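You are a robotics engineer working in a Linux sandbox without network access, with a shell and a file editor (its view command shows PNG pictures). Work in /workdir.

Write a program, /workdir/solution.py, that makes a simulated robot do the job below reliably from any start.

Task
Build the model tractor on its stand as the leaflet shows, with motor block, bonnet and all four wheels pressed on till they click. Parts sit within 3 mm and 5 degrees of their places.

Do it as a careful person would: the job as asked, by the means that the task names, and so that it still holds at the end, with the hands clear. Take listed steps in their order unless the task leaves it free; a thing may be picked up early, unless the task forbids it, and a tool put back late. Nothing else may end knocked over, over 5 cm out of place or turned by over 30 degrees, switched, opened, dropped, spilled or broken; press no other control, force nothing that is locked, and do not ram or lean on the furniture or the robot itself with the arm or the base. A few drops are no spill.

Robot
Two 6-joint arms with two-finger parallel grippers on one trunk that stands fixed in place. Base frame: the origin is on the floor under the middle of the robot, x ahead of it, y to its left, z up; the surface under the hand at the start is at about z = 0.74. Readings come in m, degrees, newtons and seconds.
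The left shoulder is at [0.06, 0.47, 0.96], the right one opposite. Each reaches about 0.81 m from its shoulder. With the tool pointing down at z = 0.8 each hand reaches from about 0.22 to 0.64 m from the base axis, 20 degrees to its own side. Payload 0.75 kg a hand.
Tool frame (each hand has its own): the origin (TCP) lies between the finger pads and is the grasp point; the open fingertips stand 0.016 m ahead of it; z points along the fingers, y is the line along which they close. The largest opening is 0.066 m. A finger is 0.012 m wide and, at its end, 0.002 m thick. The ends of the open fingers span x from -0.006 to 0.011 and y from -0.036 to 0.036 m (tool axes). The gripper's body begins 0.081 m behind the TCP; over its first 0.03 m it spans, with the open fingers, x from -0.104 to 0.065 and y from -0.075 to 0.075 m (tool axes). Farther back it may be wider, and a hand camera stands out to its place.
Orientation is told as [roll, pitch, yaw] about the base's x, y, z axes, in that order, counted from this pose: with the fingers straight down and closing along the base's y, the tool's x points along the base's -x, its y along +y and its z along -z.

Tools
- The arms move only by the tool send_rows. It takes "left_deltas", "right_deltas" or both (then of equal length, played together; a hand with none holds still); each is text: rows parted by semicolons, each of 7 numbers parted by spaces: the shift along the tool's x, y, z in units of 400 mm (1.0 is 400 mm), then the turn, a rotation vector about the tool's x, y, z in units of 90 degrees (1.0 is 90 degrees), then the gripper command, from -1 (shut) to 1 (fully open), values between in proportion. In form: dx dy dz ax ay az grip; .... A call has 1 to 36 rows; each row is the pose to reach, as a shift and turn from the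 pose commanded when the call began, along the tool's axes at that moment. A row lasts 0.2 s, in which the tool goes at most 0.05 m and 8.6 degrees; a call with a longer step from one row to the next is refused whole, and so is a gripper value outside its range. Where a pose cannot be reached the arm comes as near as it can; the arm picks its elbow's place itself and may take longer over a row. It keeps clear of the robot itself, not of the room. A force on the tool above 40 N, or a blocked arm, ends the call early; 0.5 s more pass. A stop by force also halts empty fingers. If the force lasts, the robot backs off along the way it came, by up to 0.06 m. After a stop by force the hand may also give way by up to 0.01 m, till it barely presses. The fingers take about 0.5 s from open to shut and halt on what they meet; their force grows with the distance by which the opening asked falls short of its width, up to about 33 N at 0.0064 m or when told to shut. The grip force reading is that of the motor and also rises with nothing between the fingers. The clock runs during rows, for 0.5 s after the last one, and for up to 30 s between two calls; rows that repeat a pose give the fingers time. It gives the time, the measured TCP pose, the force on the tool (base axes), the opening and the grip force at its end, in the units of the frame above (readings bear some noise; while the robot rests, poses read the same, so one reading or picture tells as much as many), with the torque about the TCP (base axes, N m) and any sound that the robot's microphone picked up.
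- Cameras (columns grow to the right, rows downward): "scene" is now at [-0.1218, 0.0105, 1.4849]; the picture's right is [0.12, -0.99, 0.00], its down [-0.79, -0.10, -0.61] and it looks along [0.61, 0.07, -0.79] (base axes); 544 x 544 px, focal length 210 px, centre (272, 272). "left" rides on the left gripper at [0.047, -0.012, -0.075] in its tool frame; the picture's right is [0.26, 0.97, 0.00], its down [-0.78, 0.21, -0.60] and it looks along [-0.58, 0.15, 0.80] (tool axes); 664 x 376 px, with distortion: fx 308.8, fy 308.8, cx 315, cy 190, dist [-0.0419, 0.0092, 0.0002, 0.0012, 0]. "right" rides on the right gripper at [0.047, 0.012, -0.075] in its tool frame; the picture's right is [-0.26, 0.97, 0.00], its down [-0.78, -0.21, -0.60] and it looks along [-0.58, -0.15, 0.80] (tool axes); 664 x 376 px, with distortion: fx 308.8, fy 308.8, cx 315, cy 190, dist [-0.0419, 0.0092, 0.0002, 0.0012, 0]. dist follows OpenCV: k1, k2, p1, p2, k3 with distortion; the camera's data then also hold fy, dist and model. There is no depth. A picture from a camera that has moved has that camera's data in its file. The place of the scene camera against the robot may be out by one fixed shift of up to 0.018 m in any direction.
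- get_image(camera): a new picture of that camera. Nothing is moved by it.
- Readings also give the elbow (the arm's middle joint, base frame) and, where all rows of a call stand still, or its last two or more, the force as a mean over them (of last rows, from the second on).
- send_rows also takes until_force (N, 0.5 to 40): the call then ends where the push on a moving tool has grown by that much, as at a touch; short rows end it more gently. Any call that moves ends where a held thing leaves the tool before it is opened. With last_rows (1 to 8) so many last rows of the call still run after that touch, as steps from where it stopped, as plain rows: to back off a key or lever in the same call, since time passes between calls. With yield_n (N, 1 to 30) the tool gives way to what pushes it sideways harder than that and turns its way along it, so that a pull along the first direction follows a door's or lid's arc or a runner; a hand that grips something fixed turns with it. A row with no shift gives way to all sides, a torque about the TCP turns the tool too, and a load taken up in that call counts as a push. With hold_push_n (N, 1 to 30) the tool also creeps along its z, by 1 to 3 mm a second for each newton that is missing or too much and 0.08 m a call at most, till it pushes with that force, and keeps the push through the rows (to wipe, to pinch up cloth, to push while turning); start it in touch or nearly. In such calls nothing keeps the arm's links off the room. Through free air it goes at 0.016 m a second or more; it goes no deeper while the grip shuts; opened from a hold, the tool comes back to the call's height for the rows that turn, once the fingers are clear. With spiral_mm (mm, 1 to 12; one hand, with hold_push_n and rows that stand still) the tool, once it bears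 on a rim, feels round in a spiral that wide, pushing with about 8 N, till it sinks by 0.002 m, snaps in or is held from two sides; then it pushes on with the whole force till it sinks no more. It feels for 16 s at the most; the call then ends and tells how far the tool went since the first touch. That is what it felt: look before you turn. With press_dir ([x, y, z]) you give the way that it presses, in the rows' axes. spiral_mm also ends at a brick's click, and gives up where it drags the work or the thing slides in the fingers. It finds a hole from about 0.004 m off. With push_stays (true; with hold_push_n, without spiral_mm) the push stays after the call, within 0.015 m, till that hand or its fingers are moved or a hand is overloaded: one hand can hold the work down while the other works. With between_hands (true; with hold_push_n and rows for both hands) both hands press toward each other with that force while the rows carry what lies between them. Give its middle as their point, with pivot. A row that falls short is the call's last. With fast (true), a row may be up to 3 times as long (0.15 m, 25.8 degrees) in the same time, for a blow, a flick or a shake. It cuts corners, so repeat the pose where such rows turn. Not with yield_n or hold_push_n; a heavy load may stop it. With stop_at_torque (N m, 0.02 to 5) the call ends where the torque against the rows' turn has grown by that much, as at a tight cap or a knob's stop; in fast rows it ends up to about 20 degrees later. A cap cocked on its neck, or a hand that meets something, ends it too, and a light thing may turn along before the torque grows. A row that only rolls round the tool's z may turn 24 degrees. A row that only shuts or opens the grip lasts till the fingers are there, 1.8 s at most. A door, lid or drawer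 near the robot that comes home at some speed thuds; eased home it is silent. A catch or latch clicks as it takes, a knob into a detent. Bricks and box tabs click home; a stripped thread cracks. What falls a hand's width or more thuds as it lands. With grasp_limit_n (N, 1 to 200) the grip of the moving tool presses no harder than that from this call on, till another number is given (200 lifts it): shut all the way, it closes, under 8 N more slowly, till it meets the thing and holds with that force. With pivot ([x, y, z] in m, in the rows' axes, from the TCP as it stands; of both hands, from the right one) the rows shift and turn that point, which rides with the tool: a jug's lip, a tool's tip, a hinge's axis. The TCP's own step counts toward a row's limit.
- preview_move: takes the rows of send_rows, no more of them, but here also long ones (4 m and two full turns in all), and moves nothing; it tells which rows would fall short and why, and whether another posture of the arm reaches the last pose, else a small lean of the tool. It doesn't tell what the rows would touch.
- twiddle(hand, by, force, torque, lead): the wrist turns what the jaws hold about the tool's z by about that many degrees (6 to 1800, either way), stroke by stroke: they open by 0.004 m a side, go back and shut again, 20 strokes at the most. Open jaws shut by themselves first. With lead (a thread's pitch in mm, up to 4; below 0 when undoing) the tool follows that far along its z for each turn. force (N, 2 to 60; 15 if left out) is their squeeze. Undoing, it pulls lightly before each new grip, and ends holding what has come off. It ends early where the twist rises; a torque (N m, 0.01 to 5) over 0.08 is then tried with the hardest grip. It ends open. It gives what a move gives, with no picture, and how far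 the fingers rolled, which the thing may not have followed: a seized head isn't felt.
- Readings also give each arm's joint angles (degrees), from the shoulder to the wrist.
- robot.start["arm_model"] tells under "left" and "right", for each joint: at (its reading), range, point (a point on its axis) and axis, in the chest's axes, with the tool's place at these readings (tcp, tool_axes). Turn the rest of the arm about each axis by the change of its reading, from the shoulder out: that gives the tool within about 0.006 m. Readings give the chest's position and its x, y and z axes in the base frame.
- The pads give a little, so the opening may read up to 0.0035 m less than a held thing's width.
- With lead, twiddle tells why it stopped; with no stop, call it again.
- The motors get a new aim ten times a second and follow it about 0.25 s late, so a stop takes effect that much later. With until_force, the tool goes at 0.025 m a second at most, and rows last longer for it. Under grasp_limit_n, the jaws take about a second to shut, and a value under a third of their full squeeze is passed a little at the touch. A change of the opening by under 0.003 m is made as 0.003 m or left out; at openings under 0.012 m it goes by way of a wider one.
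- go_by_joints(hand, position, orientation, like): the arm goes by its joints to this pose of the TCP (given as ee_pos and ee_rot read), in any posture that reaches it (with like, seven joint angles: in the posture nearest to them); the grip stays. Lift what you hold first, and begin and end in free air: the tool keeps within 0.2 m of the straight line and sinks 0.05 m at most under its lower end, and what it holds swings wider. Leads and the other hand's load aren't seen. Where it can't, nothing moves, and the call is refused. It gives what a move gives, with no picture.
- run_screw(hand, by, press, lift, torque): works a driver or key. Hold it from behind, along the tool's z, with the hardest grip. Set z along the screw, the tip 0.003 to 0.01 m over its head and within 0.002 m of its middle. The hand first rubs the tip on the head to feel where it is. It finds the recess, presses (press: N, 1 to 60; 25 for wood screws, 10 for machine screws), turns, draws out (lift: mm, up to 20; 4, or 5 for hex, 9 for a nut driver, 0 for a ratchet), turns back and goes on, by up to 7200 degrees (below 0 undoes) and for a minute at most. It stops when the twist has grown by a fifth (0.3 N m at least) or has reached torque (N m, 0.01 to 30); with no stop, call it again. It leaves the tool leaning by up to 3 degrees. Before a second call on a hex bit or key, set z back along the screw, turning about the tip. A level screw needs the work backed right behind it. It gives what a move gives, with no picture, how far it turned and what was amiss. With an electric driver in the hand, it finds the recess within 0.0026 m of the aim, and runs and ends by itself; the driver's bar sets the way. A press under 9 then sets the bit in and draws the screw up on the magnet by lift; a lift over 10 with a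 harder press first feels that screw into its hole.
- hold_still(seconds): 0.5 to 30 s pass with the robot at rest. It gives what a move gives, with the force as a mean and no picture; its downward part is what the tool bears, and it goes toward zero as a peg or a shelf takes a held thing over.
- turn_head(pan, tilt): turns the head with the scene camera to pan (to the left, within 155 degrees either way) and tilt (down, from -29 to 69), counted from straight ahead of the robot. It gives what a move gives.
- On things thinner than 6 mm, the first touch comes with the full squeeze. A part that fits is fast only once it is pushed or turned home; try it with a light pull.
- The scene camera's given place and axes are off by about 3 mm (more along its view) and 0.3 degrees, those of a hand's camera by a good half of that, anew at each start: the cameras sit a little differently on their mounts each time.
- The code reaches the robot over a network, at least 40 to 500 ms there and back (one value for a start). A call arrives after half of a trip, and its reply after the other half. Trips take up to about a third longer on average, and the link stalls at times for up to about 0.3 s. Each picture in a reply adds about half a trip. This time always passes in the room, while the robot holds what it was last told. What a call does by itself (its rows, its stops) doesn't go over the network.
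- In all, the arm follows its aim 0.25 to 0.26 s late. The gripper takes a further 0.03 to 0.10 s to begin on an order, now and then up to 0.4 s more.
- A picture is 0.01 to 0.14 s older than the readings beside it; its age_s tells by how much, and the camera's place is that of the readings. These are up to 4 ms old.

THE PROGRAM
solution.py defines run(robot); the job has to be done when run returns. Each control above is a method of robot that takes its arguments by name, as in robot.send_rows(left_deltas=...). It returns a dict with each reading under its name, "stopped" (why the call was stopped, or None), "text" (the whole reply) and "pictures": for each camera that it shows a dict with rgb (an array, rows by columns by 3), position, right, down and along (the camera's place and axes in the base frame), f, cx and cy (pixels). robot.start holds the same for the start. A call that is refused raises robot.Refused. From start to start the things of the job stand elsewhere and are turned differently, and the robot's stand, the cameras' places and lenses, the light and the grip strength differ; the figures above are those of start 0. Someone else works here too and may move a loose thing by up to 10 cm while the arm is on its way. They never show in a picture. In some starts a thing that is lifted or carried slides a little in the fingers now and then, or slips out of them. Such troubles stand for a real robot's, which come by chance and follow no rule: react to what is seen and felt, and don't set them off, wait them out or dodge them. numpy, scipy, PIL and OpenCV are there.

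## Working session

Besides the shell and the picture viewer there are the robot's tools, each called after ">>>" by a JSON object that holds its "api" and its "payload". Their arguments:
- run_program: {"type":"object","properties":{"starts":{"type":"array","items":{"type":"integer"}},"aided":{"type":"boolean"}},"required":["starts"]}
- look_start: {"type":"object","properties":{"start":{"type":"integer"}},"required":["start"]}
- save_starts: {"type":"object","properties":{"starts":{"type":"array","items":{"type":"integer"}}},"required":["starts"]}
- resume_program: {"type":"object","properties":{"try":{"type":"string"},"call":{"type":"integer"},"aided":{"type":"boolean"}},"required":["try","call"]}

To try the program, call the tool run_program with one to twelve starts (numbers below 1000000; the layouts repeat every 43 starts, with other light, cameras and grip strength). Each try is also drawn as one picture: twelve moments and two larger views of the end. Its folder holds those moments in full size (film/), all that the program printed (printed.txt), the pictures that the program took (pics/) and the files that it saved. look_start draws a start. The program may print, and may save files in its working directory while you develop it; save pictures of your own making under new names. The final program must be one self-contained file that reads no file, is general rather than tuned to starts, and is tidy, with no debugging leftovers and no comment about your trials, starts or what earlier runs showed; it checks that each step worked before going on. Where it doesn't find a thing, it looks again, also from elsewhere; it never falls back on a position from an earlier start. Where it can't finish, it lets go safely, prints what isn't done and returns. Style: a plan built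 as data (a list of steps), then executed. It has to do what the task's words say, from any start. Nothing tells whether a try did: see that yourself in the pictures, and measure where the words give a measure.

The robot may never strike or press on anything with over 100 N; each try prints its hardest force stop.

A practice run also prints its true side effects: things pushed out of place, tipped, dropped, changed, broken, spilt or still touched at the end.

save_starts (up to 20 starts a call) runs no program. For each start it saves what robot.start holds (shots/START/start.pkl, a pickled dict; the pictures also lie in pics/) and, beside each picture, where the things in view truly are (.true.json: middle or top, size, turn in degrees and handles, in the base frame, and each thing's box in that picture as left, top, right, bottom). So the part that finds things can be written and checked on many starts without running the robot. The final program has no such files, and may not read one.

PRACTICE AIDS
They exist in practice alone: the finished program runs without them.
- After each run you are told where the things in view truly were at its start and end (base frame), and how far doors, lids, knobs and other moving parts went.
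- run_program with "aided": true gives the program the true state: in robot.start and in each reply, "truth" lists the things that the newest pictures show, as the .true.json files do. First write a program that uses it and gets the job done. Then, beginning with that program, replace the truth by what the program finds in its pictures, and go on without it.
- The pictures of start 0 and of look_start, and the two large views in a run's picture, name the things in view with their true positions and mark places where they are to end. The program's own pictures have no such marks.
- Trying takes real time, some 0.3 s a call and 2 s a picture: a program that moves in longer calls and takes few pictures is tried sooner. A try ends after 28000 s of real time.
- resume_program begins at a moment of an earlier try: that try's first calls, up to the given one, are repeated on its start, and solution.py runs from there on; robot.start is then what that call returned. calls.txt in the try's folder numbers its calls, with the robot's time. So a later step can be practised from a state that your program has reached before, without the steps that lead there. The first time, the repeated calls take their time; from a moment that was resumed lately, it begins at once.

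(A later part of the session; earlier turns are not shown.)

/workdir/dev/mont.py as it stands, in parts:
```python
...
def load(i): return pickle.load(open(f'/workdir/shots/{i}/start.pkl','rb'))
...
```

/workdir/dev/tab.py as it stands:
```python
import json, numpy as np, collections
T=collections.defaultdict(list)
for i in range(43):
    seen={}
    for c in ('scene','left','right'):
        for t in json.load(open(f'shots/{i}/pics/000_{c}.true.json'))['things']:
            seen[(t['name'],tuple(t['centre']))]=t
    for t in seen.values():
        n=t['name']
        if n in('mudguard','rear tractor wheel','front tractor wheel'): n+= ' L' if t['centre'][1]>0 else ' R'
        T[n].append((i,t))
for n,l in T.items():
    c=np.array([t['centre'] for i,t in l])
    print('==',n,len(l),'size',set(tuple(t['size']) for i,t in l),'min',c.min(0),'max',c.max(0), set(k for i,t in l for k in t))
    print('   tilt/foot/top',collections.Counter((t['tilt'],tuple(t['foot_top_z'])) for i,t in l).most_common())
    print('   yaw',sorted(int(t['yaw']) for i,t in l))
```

View /workdir/v/m.png

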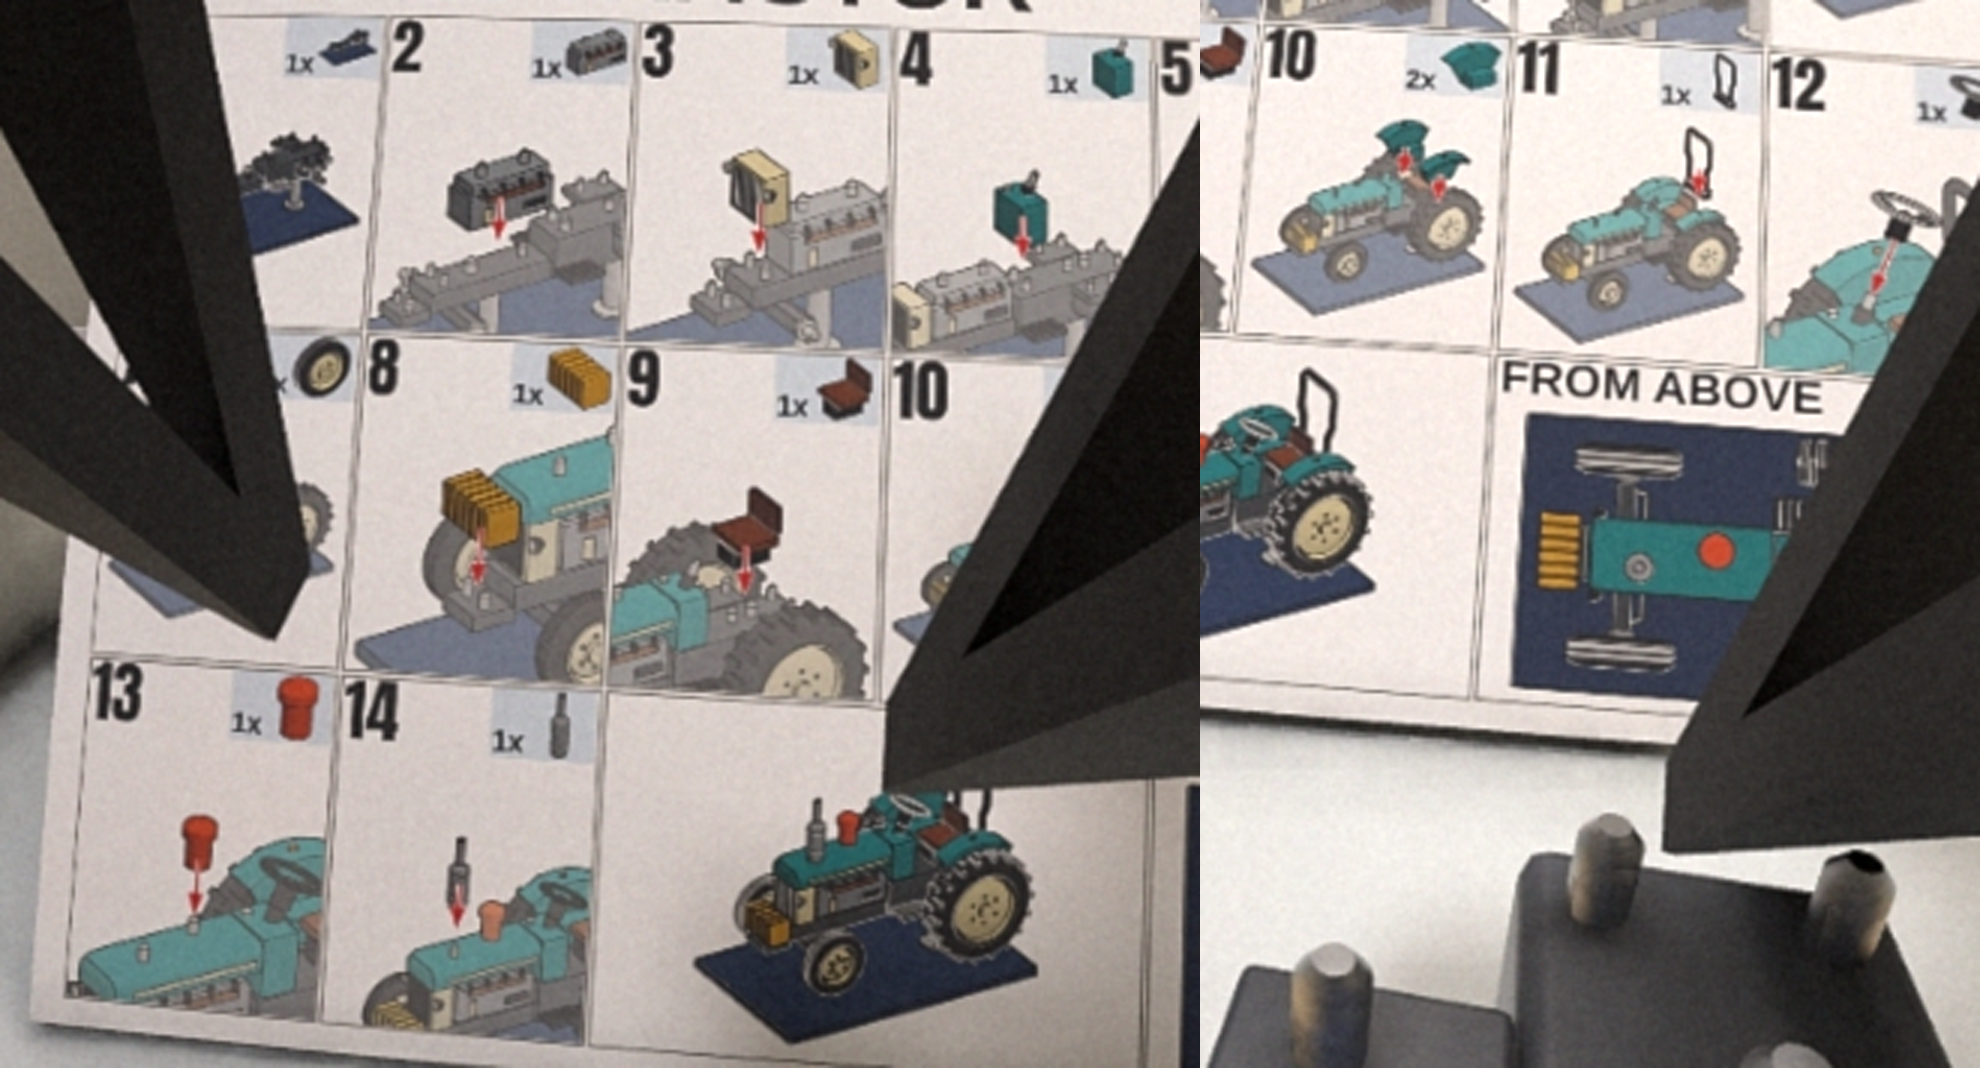

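```bash
cd /workdir
cat > dev/kin.py <<'E'
import numpy as np, cv2, time, pickle, os
from scipy.spatial.transform import Rotation as Rot
R0=np.diag([-1.,1,-1])
def rpy2R(r): return Rot.from_euler('xyz',r,degrees=True).as_matrix()@R0
def R2rpy(R): return Rot.from_matrix(R@R0).as_euler('xyz',degrees=True)
def T(R=np.eye(3),p=(0,0,0)):
    M=np.eye(4); M[:3,:3]=R; M[:3,3]=p; return M
def inv(M): return T(M[:3,:3].T,-M[:3,:3].T@M[:3,3])
def ortho(M):
    u,s,v=np.linalg.svd(M[:3,:3]); return T(u@v,M[:3,3])
def camT(p): return ortho(T(np.array([p['right'],p['down'],p['along']]).T,p['position']))
def expR(v): return cv2.Rodrigues(np.asarray(v,float))[0]
def logR(R): return Rot.from_matrix(R).as_rotvec()
class Kin:
    def __init__(s,m,chest):
        k=[0,1,3,4,5,6]
        s.q0=np.radians(np.array(m['at'])[k]); s.lim=np.radians(np.array(m['range'])[k])
        s.pt=np.array(m['point'])[k]+chest; s.ax=np.array(m['axis'])[k]; s.ax/=np.linalg.norm(s.ax,axis=1)[:,None]
        s.M=ortho(T(np.array(m['tool_axes']).T,np.array(m['tcp'])+chest))
    def fk(s,q,jac=False):
        A=np.eye(4); ax=[];pt=[]
        for i in range(6):
            ax.append(A[:3,:3]@s.ax[i]); pt.append(A[:3,:3]@s.pt[i]+A[:3,3])
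            R=expR(s.ax[i]*(q[i]-s.q0[i])); A=A@T(R,s.pt[i]-R@s.pt[i])
        M=A@s.M
        if not jac: return M
        ax=np.array(ax);pt=np.array(pt)
        return M,np.vstack([np.cross(ax,M[:3,3]-pt).T,ax.T])
    def ik(s,G,q):
        q=np.array(q,float); w=np.array([1,1,1,.2,.2,.2])
        for it in range(60):
            M,J=s.fk(q,True); e=np.r_[G[:3,3]-M[:3,3],logR(G[:3,:3]@M[:3,:3].T)]*w
            if np.linalg.norm(e)<1e-5: break
            J=J*w[:,None]; d=np.linalg.solve(J.T@J+1e-5*np.eye(6),J.T@e)
            q+=d*min(1,0.4/np.abs(d).max()); q[2]=max(q[2],np.radians(20))
        else: return None
        q[5]=(q[5]+np.pi)%(2*np.pi)-np.pi
        return q if np.all(q>s.lim[:,0]+.05) and np.all(q<s.lim[:,1]-.05) else None
class Bot:
    def __init__(s,robot):
        s.r=robot; s.last=robot.start; H=('left','right')
        s.cmd={h:s.pose(h) for h in H}
        s.grip={'left':1.,'right':1.}
        s.kin={h:Kin(robot.start['arm_model'][h],np.array(robot.start['chest position'])) for h in H}
        s.mount={h:inv(s.pose(h))@camT(robot.start['pictures'][h]) for h in H}
        s.log=[]; s.verbose=True
    def pose(s,h): return T(rpy2R(s.last[h+'_ee_rot']),s.last[h+'_ee_pos'])
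    def q(s,h): return np.radians(np.array(s.last[h+'_joint angles'])[[0,1,3,4,5,6]])
    def ik(s,h,G): 
        q=s.kin[h].q0.copy(); q[5]=0
        for d in (0,1.6,-1.6):
            q[5]=d; r=s.kin[h].ik(G,q)
            if r is not None and abs(r[3])<2.0: return r
    def rows(s,h,poses,grip=None,**kw):
        if grip is not None: s.grip[h]=grip
        for i in range(0,len(poses),36):
            ch=poses[i:i+36]; I=inv(s.cmd[h])
            rows='; '.join(' '.join('%.6f'%x for x in [*((I@P)[:3,3]/0.4),*(logR((I@P)[:3,:3])/(np.pi/2)),s.grip[h]]) for P in ch)
            s.last=s.r.send_rows(**{h+'_deltas':rows},**kw); s.cmd[h]=ch[-1]
            if s.last['stopped']: break
        if s.verbose:
            print(h,'to',np.round(s.cmd[h][:3,3],4),'err',np.round((s.pose(h)-s.cmd[h])[:3,3]*1000,1),np.round(np.degrees(logR(s.pose(h)[:3,:3]@s.cmd[h][:3,:3].T)),1),'F',s.last[h+'_ft_force'],'gap',s.last[h+'_finger_gap'],s.last['stopped'])
        return s.last
    def path(s,h,A,G,v=0.03,w=7.5):
        qa,qb=s.ik(h,A),s.ik(h,G)
        if qa is None: qa=s.q(h)
        if qb is None: return None
        n=max(1,int(np.ceil(max(np.linalg.norm(G[:3,3]-A[:3,3])/v,np.degrees(np.linalg.norm(qb-qa))*1.2/w))))
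        out=[]
        for f in (np.arange(n)+1)/n:
            out.append(s.kin[h].fk(qa+(qb-qa)*f))
        out[-1]=G
        return out
    def move(s,h,G,grip=None,hold=0,**kw):
        p=s.path(h,s.cmd[h],G)
        if p is None: print('unreachable',G[:3,3]); return None
        p=s.fine(s.cmd[h],p)
        return s.rows(h,p+[G]*hold,grip,**kw)
    def fine(s,A,p):
        out=[]
        for B in p:
            D=inv(A)@B; n=int(np.ceil(max(np.linalg.norm(D[:3,3])/.045,np.degrees(np.linalg.norm(logR(D[:3,:3])))/8,1e-6)))
            out+=[A@T(expR(logR(D[:3,:3])*f),D[:3,3]*f) for f in (np.arange(n)+1)/n]; A=B
        return out
    def line(s,h,G,v=0.03,grip=None,hold=0,**kw):
        A=s.cmd[h]; D=inv(A)@G
        n=int(np.ceil(max(np.linalg.norm(D[:3,3])/v,np.degrees(np.linalg.norm(logR(D[:3,:3])))/7,1e-6)))
        return s.rows(h,[A@T(expR(logR(D[:3,:3])*f),D[:3,3]*f) for f in (np.arange(n)+1)/n]+[G]*hold,grip,**kw)
    def snap(s,c,tag=''):
        r=s.r.get_image(camera=c); s.log.append(dict(cam=c,tag=tag,pic=r['pictures'][c],truth=r.get('truth'),last={k:v for k,v in s.last.items() if k not in('pictures','text')},cmd=dict(s.cmd))); return r
    def save(s): pickle.dump(s.log,open('log.pkl','wb'))
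GP=np.array([[x,y,z] for x in(-.104,0,.08) for y in(-.075,0,.075) for z in(-.081,-.11)]+[[0,y,z] for y,z in((.036,.016),(-.036,.016),(.055,-.03),(-.055,-.03))]+[[.075,y,-.06] for y in(-.03,.03)])
E
cat > dev/e2.py <<'E'
def run(robot):
    b=Bot(robot); tr=robot.start['truth']
    try:
        r=robot.preview_move(left_deltas='0 0 0.05 0 0 0 1; 0.0 0 0.1 0 0 0 1'); print(r)
    except Exception as e: print(e)
    park={'left':T(rpy2R([0,0,40]),[0.3,0.33,1.0]),'right':T(rpy2R([0,0,-40]),[0.3,-0.33,1.0])}
    for h in park: b.move(h,park[h])
    b.snap('scene')
    ch=[t for t in tr if 'chassis' in t['name']][0]; c=np.array(ch['centre'])
    for h in ('left','right'):
      sg=1 if h=='left' else -1
      for yaw in (0,-45*sg,-90*sg,-135*sg,180*sg,135*sg,90*sg,45*sg):
        for pitch,d,dx in ((15,0.2,0),(-5,0.15,-0.04),(-5,0.15,0.04),(-25,0.2,0),(-40,0.19,0)):
            R=Rot.from_euler('z',yaw,degrees=True).as_matrix()@rpy2R([0,pitch,0])
            ray=R@b.mount[h][:3,:3]@np.array([0,-0.25,1]); ray/=np.linalg.norm(ray)
            G=T(R,c+[dx,0,0.02]-ray*d-R@b.mount[h][:3,3])
            P=GP@R.T+G[:3,3]
            if P[:,2].min()<0.85 or P[:,0].max()>c[0]+0.2: continue
            p=b.path(h,b.cmd[h],G)
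            if p is None: continue
            lo=min((GP@M[:3,:3].T+M[:3,3])[:,2].min() for M in p)
            if lo<0.848:
                p=[T(M[:3,:3],M[:3,3]+[0,0,max(0,0.85-(GP@M[:3,:3].T+M[:3,3])[:,2].min())]) for M in p]
            b.rows(h,b.fine(b.cmd[h],p)); b.snap(h,(yaw,pitch,dx))
      b.move(h,park[h]); b.snap('scene')
    b.save()
E
cat dev/kin.py dev/e2.py > solution.py
python3 - <<'E'
import pickle,cv2,numpy as np,json
for i in range(43):
    s=pickle.load(open(f'shots/{i}/start.pkl','rb')); o=[]
    for c in('left','right'):
        g=cv2.cvtColor(s['pictures'][c]['rgb'],cv2.COLOR_RGB2GRAY).astype(np.float32)
        g1=cv2.GaussianBlur(g,(0,0),.6); g2=cv2.GaussianBlur(g,(0,0),2)
        m1=np.hypot(*np.gradient(g1)); m2=np.hypot(*np.gradient(g2)); k=m2>np.percentile(m2,99)
        o+=['%.2f'%np.percentile(m1[k]/m2[k],80),'%.1f'%(np.median(np.abs(g-cv2.blur(g,(3,3))))*1.5)]
    t=[t for t in json.load(open(f'shots/{i}/pics/000_scene.true.json'))['things'] if 'chassis' in t['name']]
    print(i,*o,t and t[0]['centre'][:2],t and t[0]['yaw'],end=' | ' if i%2==0 else '\n')
E
```

```text
0 2.28 2.2 1.94 0.8 [0.418, -0.015] -90.0 | 1 2.57 1.5 1.84 1.7 [0.468, 0.035] -90.0
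2 1.74 1.7 2.14 1.3 [0.468, -0.015] -90.0 | 3 2.10 2.0 1.73 0.8 [0.543, 0.013] 84.0
4 2.22 1.2 2.03 0.7 [0.502, 0.037] -113.0 | 5 2.13 0.7 2.13 1.5 [0.468, -0.015] -90.0
6 2.55 1.0 2.34 1.2 [0.388, 0.052] 71.0 | 7 2.31 2.2 2.28 0.8 [0.468, -0.015] -90.0
8 2.56 2.5 1.77 0.7 [0.439, 0.023] -91.0 | 9 2.17 1.0 2.28 1.8 [0.466, -0.004] -98.0
10 2.24 1.0 1.88 0.8 [0.501, 0.032] 93.0 | 11 2.10 0.8 2.23 1.5 [0.468, -0.015] -90.0
12 1.90 0.8 2.22 0.7 [0.417, 0.032] 84.0 | 13 2.05 1.0 1.88 2.0 [0.434, 0.055] 81.0
14 2.28 1.0 2.23 1.0 [0.372, 0.022] 72.0 | 15 2.48 1.7 2.21 2.0 [0.434, -0.012] 91.0
16 2.00 1.8 2.46 1.8 [0.47, 0.005] 95.0 | 17 1.85 0.8 2.33 0.8 [0.445, -0.03] -78.0
18 2.16 0.8 2.19 0.8 [0.468, 0.024] 90.0 | 19 2.21 0.8 2.19 2.0 [0.418, 0.035] -90.0
20 1.89 2.0 2.04 0.8 [0.482, -0.04] -92.0 | 21 2.12 0.8 1.92 1.0 [0.468, -0.065] -90.0
22 2.05 0.8 2.00 1.2 [0.425, -0.04] -90.0 | 23 2.22 0.8 2.35 1.2 [0.468, -0.015] -90.0
24 2.22 0.8 1.84 2.2 [0.352, 0.047] 105.0 | 25 2.54 1.0 2.14 1.3 [0.392, 0.035] -91.0
26 2.04 1.7 2.34 1.2 [0.387, -0.009] 1.0 | 27 2.38 2.0 2.28 1.0 [0.418, 0.035] -90.0
28 2.29 2.0 2.28 1.3 [0.418, 0.035] -90.0 | 29 1.83 0.7 2.43 2.2 [0.468, 0.035] -90.0
30 2.28 1.3 1.98 2.2 [0.468, -0.015] -90.0 | 31 2.09 1.0 2.31 1.7 [0.508, 0.029] 95.0
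32 2.35 1.3 2.20 1.0 [0.475, 0.063] -91.0 | 33 2.02 1.2 2.06 0.8 [0.45, -0.071] -75.0
34 2.26 0.8 2.40 1.3 [0.418, 0.035] -90.0 | 35 2.40 1.3 1.88 1.5 [0.392, 0.025] -85.0
36 2.17 1.0 1.92 2.2 [0.479, 0.033] -77.0 | 37 2.17 1.0 1.97 0.8 [0.468, -0.015] -90.0
38 2.15 1.3 1.85 1.0 [0.354, 0.051] -92.0 | 39 2.56 1.0 1.86 1.2 [0.418, 0.035] -90.0
40 2.12 1.5 2.17 1.0 [0.468, -0.015] -90.0 | 41 1.70 1.8 2.14 1.7 [0.418, 0.035] -90.0
42 2.19 0.8 2.03 0.7 [0.468, -0.015] -90.0 | 
```

>>> {"api": "run_program", "payload": {"starts": [25,6], "aided": true}}

```text
start 25: the program ran to its end; ended at 118 s after 66 calls; force stops 0; side effects: none; picture: runs/006_start25/film.png
truly, at the start (base frame, m): tractor chassis on its stand middle [0.392, 0.035, 0.784], turned -91.0 degrees; radiator grille middle [0.319, 0.269, 0.764], turned -66.0 degrees; dash and fuel tank middle [0.502, 0.168, 0.771], turned 8.0 degrees; steering wheel middle [0.503, -0.169, 0.757], turned 151.0 degrees; exhaust stack middle [0.633, -0.122, 0.764], turned -180.0 degrees; air cleaner middle [0.476, -0.213, 0.76], turned 73.0 degrees; brown tractor seat middle [0.4, 0.206, 0.766], turned -75.0 degrees; roll bar middle [0.353, -0.132, 0.789], turned -90.0 degrees; front ballast middle [0.49, 0.255, 0.758], turned 15.0 degrees; mudguard middle [0.315, 0.427, 0.757], turned -109.0 degrees; mudguard middle [0.491, -0.383, 0.751], turned -97.0 degrees; grey motor block middle [0.57, 0.302, 0.763], turned 61.0 degrees; teal bonnet middle [0.555, -0.24, 0.76], turned -112.0 degrees; rear tractor wheel middle [0.459, 0.381, 0.791], turned 3.0 degrees; front tractor wheel middle [0.354, 0.373, 0.773], turned 3.0 degrees; rear tractor wheel middle [0.463, -0.311, 0.791], turned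 5.0 degrees
truly, at the end (base frame, m): tractor chassis on its stand middle [0.392, 0.035, 0.784], turned -91.0 degrees; radiator grille middle [0.319, 0.269, 0.764], turned -66.0 degrees; dash and fuel tank middle [0.502, 0.168, 0.771], turned 8.0 degrees; steering wheel middle [0.503, -0.169, 0.757], turned 151.0 degrees; exhaust stack middle [0.633, -0.122, 0.764], turned -180.0 degrees; air cleaner middle [0.476, -0.213, 0.76], turned 73.0 degrees; brown tractor seat middle [0.4, 0.206, 0.766], turned -75.0 degrees; roll bar middle [0.353, -0.132, 0.789], turned -90.0 degrees; front ballast middle [0.49, 0.255, 0.758], turned 15.0 degrees; mudguard middle [0.315, 0.427, 0.757], turned -109.0 degrees; mudguard middle [0.491, -0.383, 0.751], turned -97.0 degrees; grey motor block middle [0.57, 0.302, 0.763], turned 61.0 degrees; teal bonnet middle [0.555, -0.24, 0.76], turned -112.0 degrees; rear tractor wheel middle [0.459, 0.381, 0.791], turned 3.0 degrees; front tractor wheel middle [0.354, 0.373, 0.773], turned 3.0 degrees; rear tractor wheel middle [0.463, -0.311, 0.791], turned 5.0 degrees
4 0.0382 0.916 ] err [-0.6  0.9  0.5] [-0.3  0.3 -0.1] F [-7.6, 12.1, -1.2] gap 0.066 None
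left to [0.4367 0.0896 0.8914] err [ 2.4  1.5 -2.5] [ 0.5 -0.   0.1] F [7.4, -4.7, 0.7] gap 0.066 None
left to [0.4455 0.0969 0.8655] err [0.4 1.7 2. ] [ 0.1 -0.2  0.4] F [-9.5, 5.2, 1.1] gap 0.066 None
left to [0.3896 0.042  0.916 ] err [ -1.1  -1.5 -11.1] [1.  1.1 0.2] F [6.9, -12.6, -1.3] gap 0.066 None
left to [0.3952 0.0416 0.916 ] err [ -0.2   0.5 -10.5] [0.8 0.7 0.1] F [8.8, -10.6, -1.1] gap 0.066 None
left to [0.399  0.0374 0.916 ] err [-1.6  0.3  1.7] [ 0.1 -0.  -0.4] F [-3.6, 4.7, 1.1] gap 0.066 None
left to [0.3986 0.0318 0.916 ] err [-1.1  0.1  1.5] [ 0.3 -0.1  0.1] F [-9.2, 10.1, -1.5] gap 0.066 None
left to [0.3  0.33 1.  ] err [ 0.8 -3.4 -0.1] [-0.5  0.3  0.2] F [5.9, -3.0, 2.2] gap 0.066 None
right to [0.338  0.0367 0.8667] err [ 0.5 -1.1  0.3] [-0.2 -0.1 -0.1] F [-6.8, -13.0, -0.8] gap 0.066 None
right to [0.3211 0.0416 0.8921] err [  0.7  -0.4 -12.9] [-1.3  0.6  0.1] F [5.0, 16.0, -1.6] gap 0.066 None
right to [0.3095 0.0406 0.8661] err [ 1.3  1.  -6.2] [-0.7  0.2 -0.1] F [1.9, 8.9, -1.3] gap 0.066 None
right to [0.341  0.0263 0.8667] err [ 1.1 -0.4  1.7] [-0.3 -0.4 -0.2] F [-7.3, -11.9, -0.6] gap 0.066 None
right to [ 0.3372 -0.0105  0.8921] err [ 1.1 -1.4 -8.9] [-1.   0.4 -0.4] F [4.8, 8.6, -2.0] gap 0.066 None
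right to [ 0.3297 -0.0194  0.8661] err [ 2.1 -1.1 -6.9] [-0.8  0.3 -0.3] F [3.6, 7.9, -4.0] gap 0.066 None
right to [0.3503 0.021  0.8667] err [-0.6  0.5  1.6] [-0.3 -0.4 -0.1] F [-3.2, -3.3, 1.2] gap 0.066 None
right to [ 0.3854 -0.0359  0.8921] err [-0.  -1.5 -9.8] [-1.   0.6 -0.1] F [7.5, 8.7, -2.2] gap 0.066 None
right to [ 0.3864 -0.0475  0.8661] err [-1.1 -0.2 -7.5] [-0.9  0.9  0.3] F [7.3, 6.2, -4.6] gap 0.066 None
right to [0.3607 0.024  0.8667] err [ 0.5 -0.2  1.9] [ 0.2 -0.1  0.1] F [-8.4, -11.7, -0.7] gap 0.066 None
right to [ 0.4375 -0.0198  0.8921] err [ 3.  -0.8  2.1] [-0.3 -0.1 -0.4] F [-8.8, -7.8, 0.0] gap 0.066 None
right to [0.3896 0.0284 0.9171] err [ -1.    0.8 -15.7] [-1.2  0.8 -0.1] F [9.4, 18.4, 1.1] gap 0.066 None
right to [0.395  0.0287 0.9171] err [ -0.4   0.9 -13.5] [-1.3  0.5 -0. ] F [5.7, 9.6, -1.1] gap 0.066 None
right to [0.3986 0.0326 0.9171] err [-0.6  1.   1.9] [ 0.  -0.1  0.4] F [-6.0, -9.3, -0.9] gap 0.066 None
right to [0.3433 0.046  0.8667] err [1.5 1.9 0.5] [ 0.1 -0.1 -0.3] F [0.1, 2.8, 1.5] gap 0.066 None
right to [ 0.3  -0.33  1.  ] err [1.8 2.  0.1] [ 0.2 -0.1 -0.2] F [5.5, 3.3, 1.9] gap 0.066 None

start 6: the program ran to its end; ended at 146 s after 66 calls; force stops 0; side effects: none; picture: runs/006_start6/film.png
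truly, at the start (base frame, m): tractor chassis on its stand middle [0.388, 0.052, 0.784], turned 71.0 degrees; radiator grille middle [0.459, 0.323, 0.764], turned -109.0 degrees; dash and fuel tank middle [0.352, 0.18, 0.771], turned 0.0 degrees; steering wheel middle [0.461, -0.125, 0.757], turned -30.0 degrees; exhaust stack middle [0.53, -0.113, 0.773], turned -159.0 degrees; air cleaner middle [0.393, -0.215, 0.76], turned -90.0 degrees; brown tractor seat middle [0.468, 0.19, 0.766], turned -51.0 degrees; roll bar middle [0.303, -0.132, 0.789], turned -90.0 degrees; front ballast middle [0.368, 0.26, 0.758], turned 91.0 degrees; mudguard middle [0.299, 0.235, 0.766], turned 62.0 degrees; mudguard middle [0.346, -0.198, 0.766], turned -24.0 degrees; grey motor block middle [0.585, 0.35, 0.759], turned 21.0 degrees; teal bonnet middle [0.554, -0.284, 0.759], turned 36.0 degrees; rear tractor wheel middle [0.429, 0.385, 0.791], turned 0.0 degrees; front tractor wheel middle [0.324, 0.384, 0.773], turned 0.0 degrees; rear tractor wheel middle [0.413, -0.311, 0.791], turned 5.0 degrees
truly, at the end (base frame, m): tractor chassis on its stand middle [0.388, 0.052, 0.784], turned 71.0 degrees; radiator grille middle [0.459, 0.323, 0.764], turned -109.0 degrees; dash and fuel tank middle [0.352, 0.18, 0.771], turned 0.0 degrees; steering wheel middle [0.461, -0.125, 0.757], turned -30.0 degrees; exhaust stack middle [0.53, -0.113, 0.773], turned -159.0 degrees; air cleaner middle [0.393, -0.215, 0.76], turned -90.0 degrees; brown tractor seat middle [0.468, 0.19, 0.766], turned -51.0 degrees; roll bar middle [0.303, -0.132, 0.789], turned -90.0 degrees; front ballast middle [0.368, 0.26, 0.758], turned 91.0 degrees; mudguard middle [0.299, 0.235, 0.766], turned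 62.0 degrees; mudguard middle [0.346, -0.198, 0.766], turned -24.0 degrees; grey motor block middle [0.585, 0.35, 0.759], turned 21.0 degrees; teal bonnet middle [0.554, -0.284, 0.759], turned 36.0 degrees; rear tractor wheel middle [0.429, 0.385, 0.791], turned 0.0 degrees; front tractor wheel middle [0.324, 0.384, 0.773], turned 0.0 degrees; rear tractor wheel middle [0.413, -0.311, 0.791], turned 5.0 degrees
 0.8913] err [-0.6 -0.5 -4.7] [ 0.5  0.6 -0.3] F [8.0, -6.3, -1.8] gap 0.066 None
left to [0.3815 0.1339 0.8654] err [ 0.8 -2.9  5.7] [-0.6 -0.5 -0.5] F [1.7, -0.6, 3.0] gap 0.066 None
left to [0.3812 0.0558 0.9162] err [-0.9 -0.   0.9] [-0.2  0.2 -0.2] F [-7.8, 11.1, -2.0] gap 0.066 None
left to [0.4325 0.1072 0.8913] err [ 1.4 -0.5  4.4] [-0.2 -0.6 -0.1] F [0.5, -1.0, 2.4] gap 0.066 None
left to [0.4413 0.1145 0.8654] err [-1.  -1.1  1.9] [ 0.2 -0.1 -0.2] F [-11.0, 6.5, 0.2] gap 0.066 None
left to [0.3859 0.0595 0.9162] err [-0.9 -1.5 -8.9] [0.8 0.9 0.2] F [7.2, -11.1, -0.4] gap 0.066 None
left to [0.3955 0.0541 0.9162] err [-2.8 -0.6 -7.5] [ 0.9  0.6 -0.5] F [0.2, -0.7, -1.4] gap 0.066 None
left to [0.3948 0.0482 0.9162] err [-1.3 -0.2  2. ] [ 0.1 -0.  -0.1] F [-7.8, 6.9, -1.7] gap 0.066 None
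left to [ 0.3435 -0.0032  0.8913] err [-1.1 -1.5  1.3] [ 0.1  0.3 -0.4] F [-5.6, 15.5, -1.8] gap 0.066 None
left to [0.3  0.33 1.  ] err [ 0.8 -2.6  0.4] [-0.1  0.  -0.1] F [4.9, -3.7, 2.1] gap 0.066 None
right to [0.3336 0.0547 0.8671] err [-2.3  0.2  0.7] [-0.2 -0.  -0. ] F [-7.2, -15.6, -1.4] gap 0.066 None
right to [0.3166 0.0597 0.8924] err [ -0.3  -1.6 -13.2] [-1.6  0.9 -0. ] F [5.8, 17.1, -1.3] gap 0.066 None
right to [0.3049 0.0587 0.8662] err [  0.6  -2.1 -13.4] [-1.2  0.5  0.1] F [3.2, 15.1, -3.5] gap 0.066 None
right to [0.3359 0.0437 0.8671] err [ 0.2 -0.   1.3] [-0.4 -0.1 -0.2] F [-7.2, -13.3, -0.9] gap 0.066 None
right to [0.3321 0.007  0.8924] err [ 1.1 -1.  -9.8] [-1.2  0.5 -0.2] F [4.9, 9.5, -2.3] gap 0.066 None
right to [ 0.3245 -0.002   0.8662] err [ 1.4 -1.2 -8.7] [-1.3  0.4 -0.3] F [4.6, 9.1, -4.1] gap 0.066 None
right to [0.3453 0.0376 0.8671] err [-0.7  0.3  1.8] [-0.1 -0.1 -0. ] F [-8.5, -14.5, -0.3] gap 0.066 None
right to [ 0.3803 -0.0194  0.8924] err [ -0.7  -1.5 -11.1] [-1.1  0.6  0.2] F [8.0, 10.2, -1.6] gap 0.066 None
right to [ 0.3813 -0.0311  0.8662] err [-1.8  0.5 -9.1] [-0.9  0.9  0.4] F [8.0, 7.8, -3.3] gap 0.066 None
right to [0.3563 0.0399 0.8671] err [ 0.3 -0.1  1.9] [ 0.2  0.2 -0.2] F [-9.6, -14.9, -0.7] gap 0.066 None
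right to [0.3859 0.0443 0.9176] err [ 1.1 -0.1 -4.7] [-0.6  0.3 -0.4] F [1.6, 2.4, 1.1] gap 0.066 None
right to [0.3919 0.0451 0.9176] err [ -0.4  -0.1 -15. ] [-1.3  0.8 -0.2] F [11.1, 17.0, -0.3] gap 0.066 None
right to [0.3957 0.0499 0.9176] err [0.2 0.8 0.8] [-0.1 -0.   0.1] F [-4.9, -6.2, -0.9] gap 0.066 None
right to [ 0.3  -0.33  1.  ] err [ 1.5  3.4 -1.5] [ 0.4  0.5 -0.1] F [5.0, 3.8, 2.1] gap 0.066 None
```

```bash
cd /workdir; ls -l --time-style=full-iso runs/006_start25 runs/006_start6 | cut -c30-; head -c 700 runs/006_start25/printed.txt; cat > dev/sheet.py <<'E'
import pickle,cv2,numpy as np,sys
def sheet(ims,cols,w=None,out='/workdir/v/m.png'):
    if w: ims=[cv2.resize(i,(w,int(i.shape[0]*w/i.shape[1])),interpolation=cv2.INTER_AREA if w<i.shape[1] else cv2.INTER_CUBIC) for i in ims]
    H=max(i.shape[0] for i in ims); W=max(i.shape[1] for i in ims)
    ims=[cv2.copyMakeBorder(i,0,H-i.shape[0],0,W-i.shape[1],0) for i in ims]
    while len(ims)%cols: ims.append(np.zeros_like(ims[0]))
    cv2.imwrite(out,np.vstack([np.hstack(ims[j:j+cols]) for j in range(0,len(ims),cols)]))
def lab(im,t):
    im=np.ascontiguousarray(im); cv2.putText(im,str(t),(5,25),0,0.8,(0,255,255),2); return im
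if __name__=='__main__':
    L=pickle.load(open(sys.argv[1]+'/log.pkl','rb'))
    idx=eval(sys.argv[2]) if len(sys.argv)>2 else range(len(L))
    sheet([lab(L[i]['pic']['rgb'][::-1,::-1,::-1],i) for i in idx if i<len(L) and L[i]['cam']!='scene'],int(sys.argv[3]) if len(sys.argv)>3 else 4,int(sys.argv[4]) if len(sys.argv)>4 else 480)
E
python3 dev/sheet.py runs/006_start25 'range(17)' 4 490
```

```text
1315 1970-01-01 00:00:00.000000000 +0000 calls.txt
4096 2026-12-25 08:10:48.546792376 +0000 film
9767 1970-01-01 00:00:00.000000000 +0000 film.png
4728 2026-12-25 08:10:38.454792028 +0000 log.pkl
4096 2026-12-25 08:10:38.374792026 +0000 pics
5778 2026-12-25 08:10:36.986791978 +0000 printed.txt
6390 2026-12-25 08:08:10.902508726 +0000 solution.py



1329 1970-01-01 00:00:00.000000000 +0000 calls.txt
4096 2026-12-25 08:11:03.834792903 +0000 film
8952 1970-01-01 00:00:00.000000000 +0000 film.png
4716 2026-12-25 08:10:54.146792569 +0000 log.pkl
4096 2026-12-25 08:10:54.068031003 +0000 pics
5791 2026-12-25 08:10:52.318792506 +0000 printed.txt
6390 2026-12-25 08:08:10.327712015 +0000 solution.py
{'stopped': None, 'text': 'every row is in reach', 'every row is in reach': '', 'truth': [{'name': 'tractor chassis on its stand', 'centre': [0.392, 0.035, 0.784], 'size': [0.124, 0.21, 0.088], 'yaw': -91.0, 'tilt': 0, 'foot_top_z': [0.74, 0.828]}, {'name': 'radiator grille', 'centre': [0.319, 0.269, 0.764], 'size': [0.043, 0.016, 0.03], 'yaw': -66.0, 'tilt': 0, 'foot_top_z': [0.749, 0.779]}, {'name': 'dash and fuel tank', 'centre': [0.502, 0.168, 0.771], 'size': [0.03, 0.023, 0.044], 'yaw': 8.0, 'tilt': 0, 'foot_top_z': [0.749, 0.793]}, {'name': 'steering wheel', 'centre': [0.503, -0.169, 0.757], 'size': [0.032, 0.032, 0.017], 'yaw': 151.0, 'tilt': 0, 'foot_top_z': [0.749, 0.766]}, {'name':
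```

View /workdir/v/m.png

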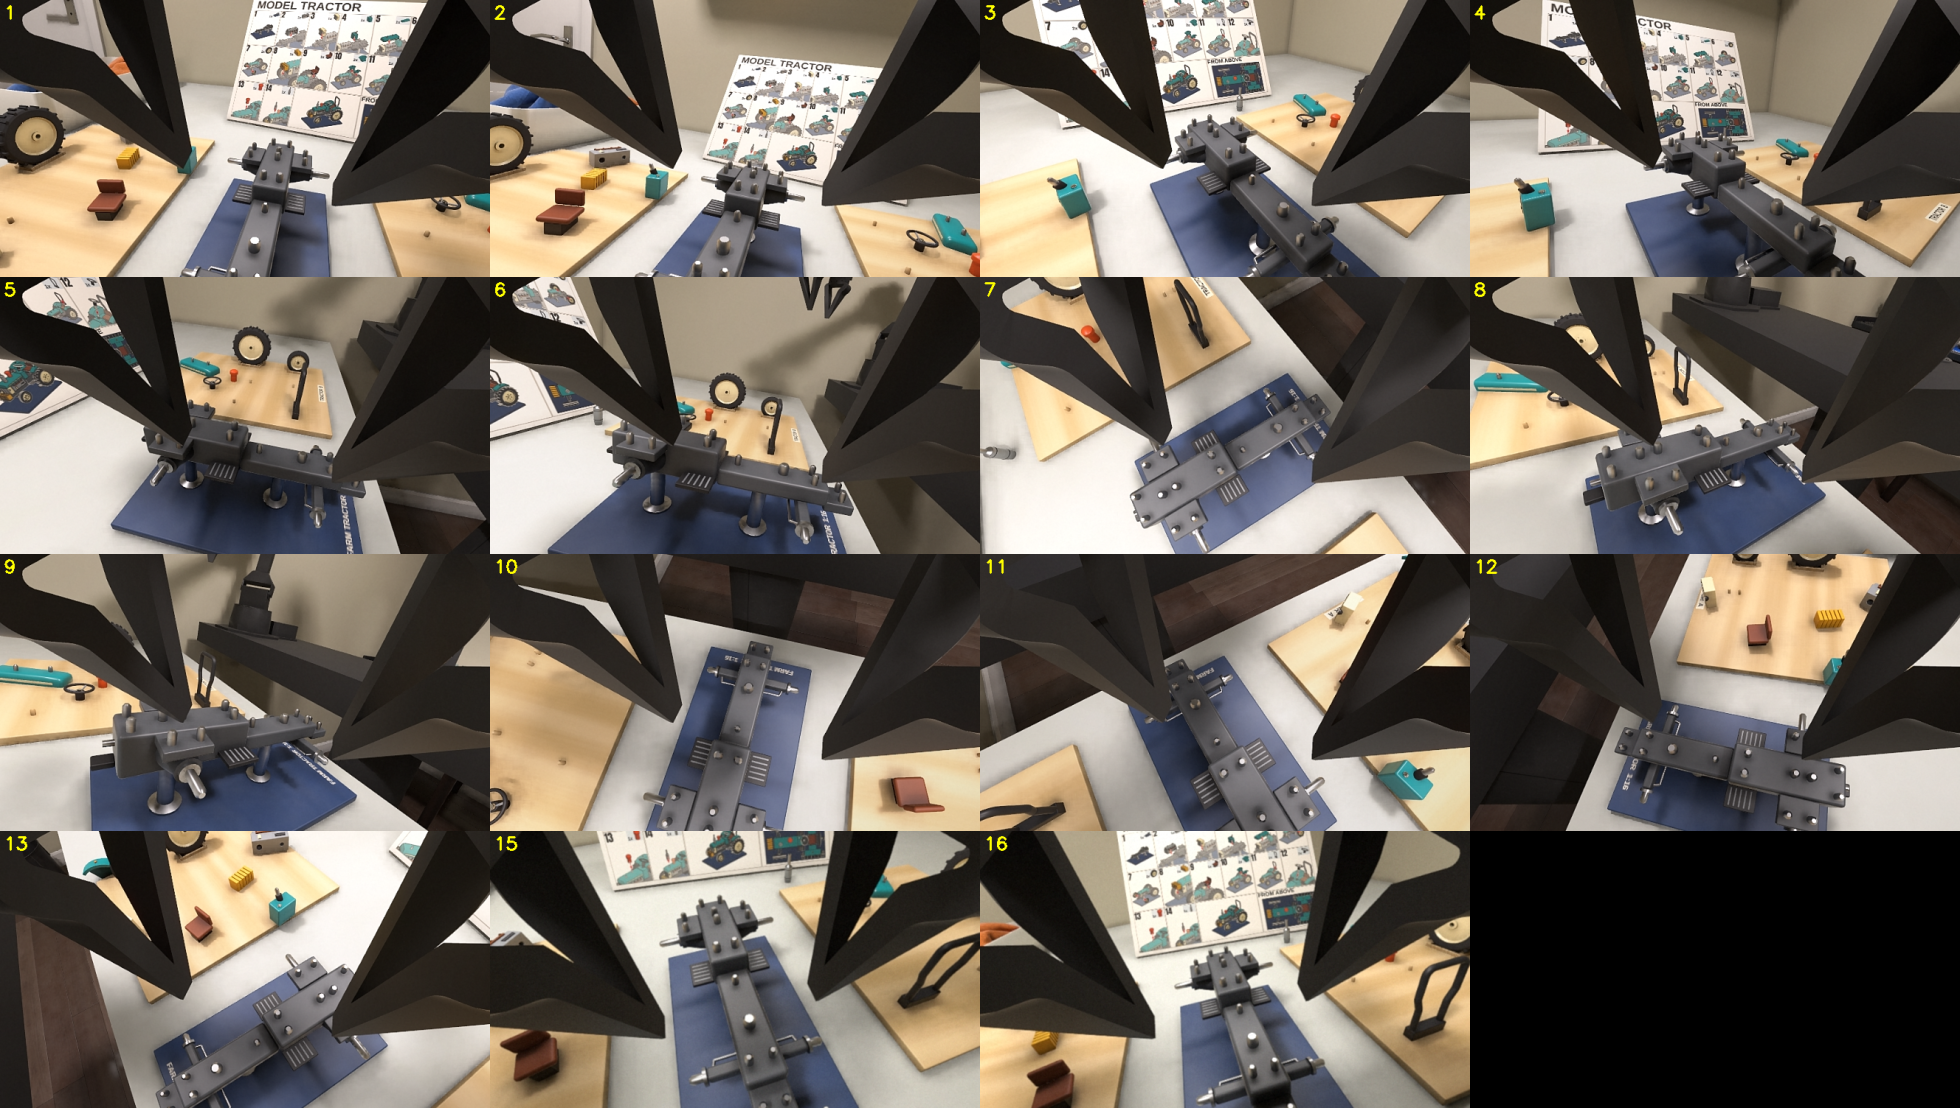

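```bash
cd /workdir
cat > dev/e3.py <<'E'
def run(robot):
    b=Bot(robot); b.verbose=False
    park={'left':T(rpy2R([0,0,40]),[0.3,0.33,1.0]),'right':T(rpy2R([0,0,-40]),[0.3,-0.33,1.0])}
    for h in park: b.move(h,park[h])
    tr=b.snap('scene')['truth']
    G2=np.vstack([GP,[[x,y,z] for x in(-.05,.04) for y in(-.075,0,.075) for z in(-.081,)],[[0,y,z] for y,z in((.045,-.01),(-.045,-.01),(.07,-.055),(-.07,-.055))]])
    def need(M):
        P=G2@M[:3,:3].T+M[:3,3]; z=np.full(len(P),0.785)
        for t in tr:
            r=np.linalg.norm(t['size'][:2])/2+0.035
            z=np.where(np.linalg.norm(P[:,:2]-t['centre'][:2],axis=1)<r,np.maximum(z,t['foot_top_z'][1]+0.03),z)
        z=np.where((P[:,0]>0.62)&(P[:,1]>0.25),0.9,z)
        z=np.where((P[:,0]>0.66)&(abs(P[:,1]-0.05)<0.27),1.0,z)
        return (z-P[:,2]).max()
    for h in ('left','right'):
      sg=1 if h=='left' else -1
      for n,t in enumerate([t for t in tr if t['centre'][1]*sg>0.1]):
        c=np.array(t['centre']); k=0
        for yaw in list(range(-160,200,45))[::1 if n%2 else -1]:
          for pitch in ((-30,-15,0) if (yaw//45)%2 else (0,10)):
            R=Rot.from_euler('z',yaw,degrees=True).as_matrix()@rpy2R([0,pitch,0])
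            ray=R@b.mount[h][:3,:3]@np.array([0,-0.2,1]); ray/=np.linalg.norm(ray)
            for d in (0.13,0.145,0.16,0.18):
                G=T(R,c-ray*d-R@b.mount[h][:3,3])
                if need(G)<0: break
            else: continue
            p=b.path(h,b.cmd[h],G)
            if p is None: continue
            p=b.fine(b.cmd[h],p)
            p=[T(M[:3,:3],M[:3,3]+[0,0,max(0,need(M))]) for M in p]
            if any(b.ik(h,M) is None for M in p[::3]): continue
            b.rows(h,b.fine(b.cmd[h],p)); b.snap(h,(t['name'],t['centre']))
            if b.last['stopped']: print('stopped',t['name']); b.save(); return
            break
      b.move(h,T(b.cmd[h][:3,:3],b.cmd[h][:3,3]+[0,0,.05])); b.move(h,park[h])
    b.save()
E
cat dev/kin.py dev/e3.py > solution.py
```

```text
(no output)
```

>>> {"api": "run_program", "payload": {"starts": [25,6], "aided": true}}

```text
start 25: the program ran to its end; ended at 282 s after 147 calls; force stops 0; side effects: none; picture: runs/007_start25/film.png
truly, at the start (base frame, m): tractor chassis on its stand middle [0.392, 0.035, 0.784], turned -91.0 degrees; radiator grille middle [0.319, 0.269, 0.764], turned -66.0 degrees; dash and fuel tank middle [0.502, 0.168, 0.771], turned 8.0 degrees; steering wheel middle [0.503, -0.169, 0.757], turned 151.0 degrees; exhaust stack middle [0.633, -0.122, 0.764], turned -180.0 degrees; air cleaner middle [0.476, -0.213, 0.76], turned 73.0 degrees; brown tractor seat middle [0.4, 0.206, 0.766], turned -75.0 degrees; roll bar middle [0.353, -0.132, 0.789], turned -90.0 degrees; front ballast middle [0.49, 0.255, 0.758], turned 15.0 degrees; mudguard middle [0.315, 0.427, 0.757], turned -109.0 degrees; mudguard middle [0.491, -0.383, 0.751], turned -97.0 degrees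; grey motor block middle [0.57, 0.302, 0.763], turned 61.0 degrees; teal bonnet middle [0.555, -0.24, 0.76], turned -112.0 degrees; rear tractor wheel middle [0.459, 0.381, 0.791], turned 3.0 degrees; front tractor wheel middle [0.354, 0.373, 0.773], turned 3.0 degrees; rear tractor wheel middle [0.463, -0.311, 0.791], turned 5.0 degrees
truly, at the end (base frame, m): tractor chassis on its stand middle [0.392, 0.035, 0.784], turned -91.0 degrees; radiator grille middle [0.319, 0.269, 0.764], turned -66.0 degrees; dash and fuel tank middle [0.502, 0.168, 0.771], turned 8.0 degrees; steering wheel middle [0.503, -0.169, 0.757], turned 151.0 degrees; exhaust stack middle [0.633, -0.122, 0.764], turned -180.0 degrees; air cleaner middle [0.476, -0.213, 0.76], turned 73.0 degrees; brown tractor seat middle [0.4, 0.206, 0.766], turned -75.0 degrees; roll bar middle [0.353, -0.132, 0.789], turned -90.0 degrees; front ballast middle [0.49, 0.255, 0.758], turned 15.0 degrees; mudguard middle [0.336, 0.525, 0.757], turned -118.0 degrees; mudguard middle [0.491, -0.383, 0.751], turned -97.0 degrees; grey motor block middle [0.57, 0.302, 0.763], turned 61.0 degrees; teal bonnet middle [0.555, -0.24, 0.76], turned -112.0 degrees; rear tractor wheel middle [0.459, 0.381, 0.791], turned 3.0 degrees; front tractor wheel middle [0.354, 0.373, 0.773], turned 3.0 degrees; rear tractor wheel middle [0.463, -0.311, 0.791], turned 5.0 degrees

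start 6: the program ran to its end; ended at 319 s after 142 calls; force stops 0; side effects: none; picture: runs/007_start6/film.png
truly, at the start (base frame, m): tractor chassis on its stand middle [0.388, 0.052, 0.784], turned 71.0 degrees; radiator grille middle [0.459, 0.323, 0.764], turned -109.0 degrees; dash and fuel tank middle [0.352, 0.18, 0.771], turned 0.0 degrees; steering wheel middle [0.461, -0.125, 0.757], turned -30.0 degrees; exhaust stack middle [0.53, -0.113, 0.773], turned -159.0 degrees; air cleaner middle [0.393, -0.215, 0.76], turned -90.0 degrees; brown tractor seat middle [0.468, 0.19, 0.766], turned -51.0 degrees; roll bar middle [0.303, -0.132, 0.789], turned -90.0 degrees; front ballast middle [0.368, 0.26, 0.758], turned 91.0 degrees; mudguard middle [0.299, 0.235, 0.766], turned 62.0 degrees; mudguard middle [0.346, -0.198, 0.766], turned -24.0 degrees; grey motor block middle [0.585, 0.35, 0.759], turned 21.0 degrees; teal bonnet middle [0.554, -0.284, 0.759], turned 36.0 degrees; rear tractor wheel middle [0.429, 0.385, 0.791], turned 0.0 degrees; front tractor wheel middle [0.324, 0.384, 0.773], turned 0.0 degrees; rear tractor wheel middle [0.413, -0.311, 0.791], turned 5.0 degrees
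truly, at the end (base frame, m): tractor chassis on its stand middle [0.388, 0.052, 0.784], turned 71.0 degrees; radiator grille middle [0.459, 0.323, 0.764], turned -109.0 degrees; dash and fuel tank middle [0.352, 0.18, 0.771], turned 0.0 degrees; steering wheel middle [0.461, -0.125, 0.757], turned -30.0 degrees; exhaust stack middle [0.53, -0.113, 0.773], turned -159.0 degrees; air cleaner middle [0.393, -0.215, 0.76], turned -90.0 degrees; brown tractor seat middle [0.468, 0.19, 0.766], turned -51.0 degrees; roll bar middle [0.303, -0.132, 0.789], turned -90.0 degrees; front ballast middle [0.368, 0.26, 0.758], turned 91.0 degrees; mudguard middle [0.299, 0.235, 0.766], turned 62.0 degrees; mudguard middle [0.346, -0.198, 0.766], turned -24.0 degrees; grey motor block middle [0.585, 0.35, 0.759], turned 21.0 degrees; teal bonnet middle [0.554, -0.284, 0.759], turned 36.0 degrees; rear tractor wheel middle [0.429, 0.385, 0.791], turned 0.0 degrees; front tractor wheel middle [0.324, 0.384, 0.773], turned 0.0 degrees; rear tractor wheel middle [0.413, -0.311, 0.791], turned 5.0 degrees
```

```bash
cd /workdir; cat > dev/crops.py <<'E'
import pickle,cv2,numpy as np,sys
sys.path.insert(0,'/workdir/dev')
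from sheet import *
def crops(runs,name,r,size,maxn=99):
    out=[]
    for run in runs:
        L=pickle.load(open(f'/workdir/runs/{run}/log.pkl','rb'))
        for i,e in enumerate(L):
            if e['cam']=='scene' or name not in e['tag'][0]: continue
            t=[t for t in e['truth'] if t['centre']==e['tag'][1]]
            im=cv2.copyMakeBorder(e['pic']['rgb'],200,200,200,200,0)
            if t and 'box' in t[0]: b=t[0]['box']; u,v=(b[0]+b[2])//2,(b[1]+b[3])//2
            else: u,v=315,128
            c=im[200+v-r:200+v+r,200+u-r:200+u+r][::-1,::-1,::-1]
            out.append(lab(cv2.resize(c,(size,size),interpolation=cv2.INTER_CUBIC),f'{run[9:]}:{i}'))
    return out[:maxn]
if __name__=='__main__':
    ims=[]
    for n in sys.argv[1].split(','): ims+=crops(['007_start25','007_start6'],n,int(sys.argv[2]),int(sys.argv[3]))
    print(len(ims)); sheet(ims,int(sys.argv[4]))
E
python3 dev/crops.py motor,dash,grille 75 280 7
```

```text
15
```

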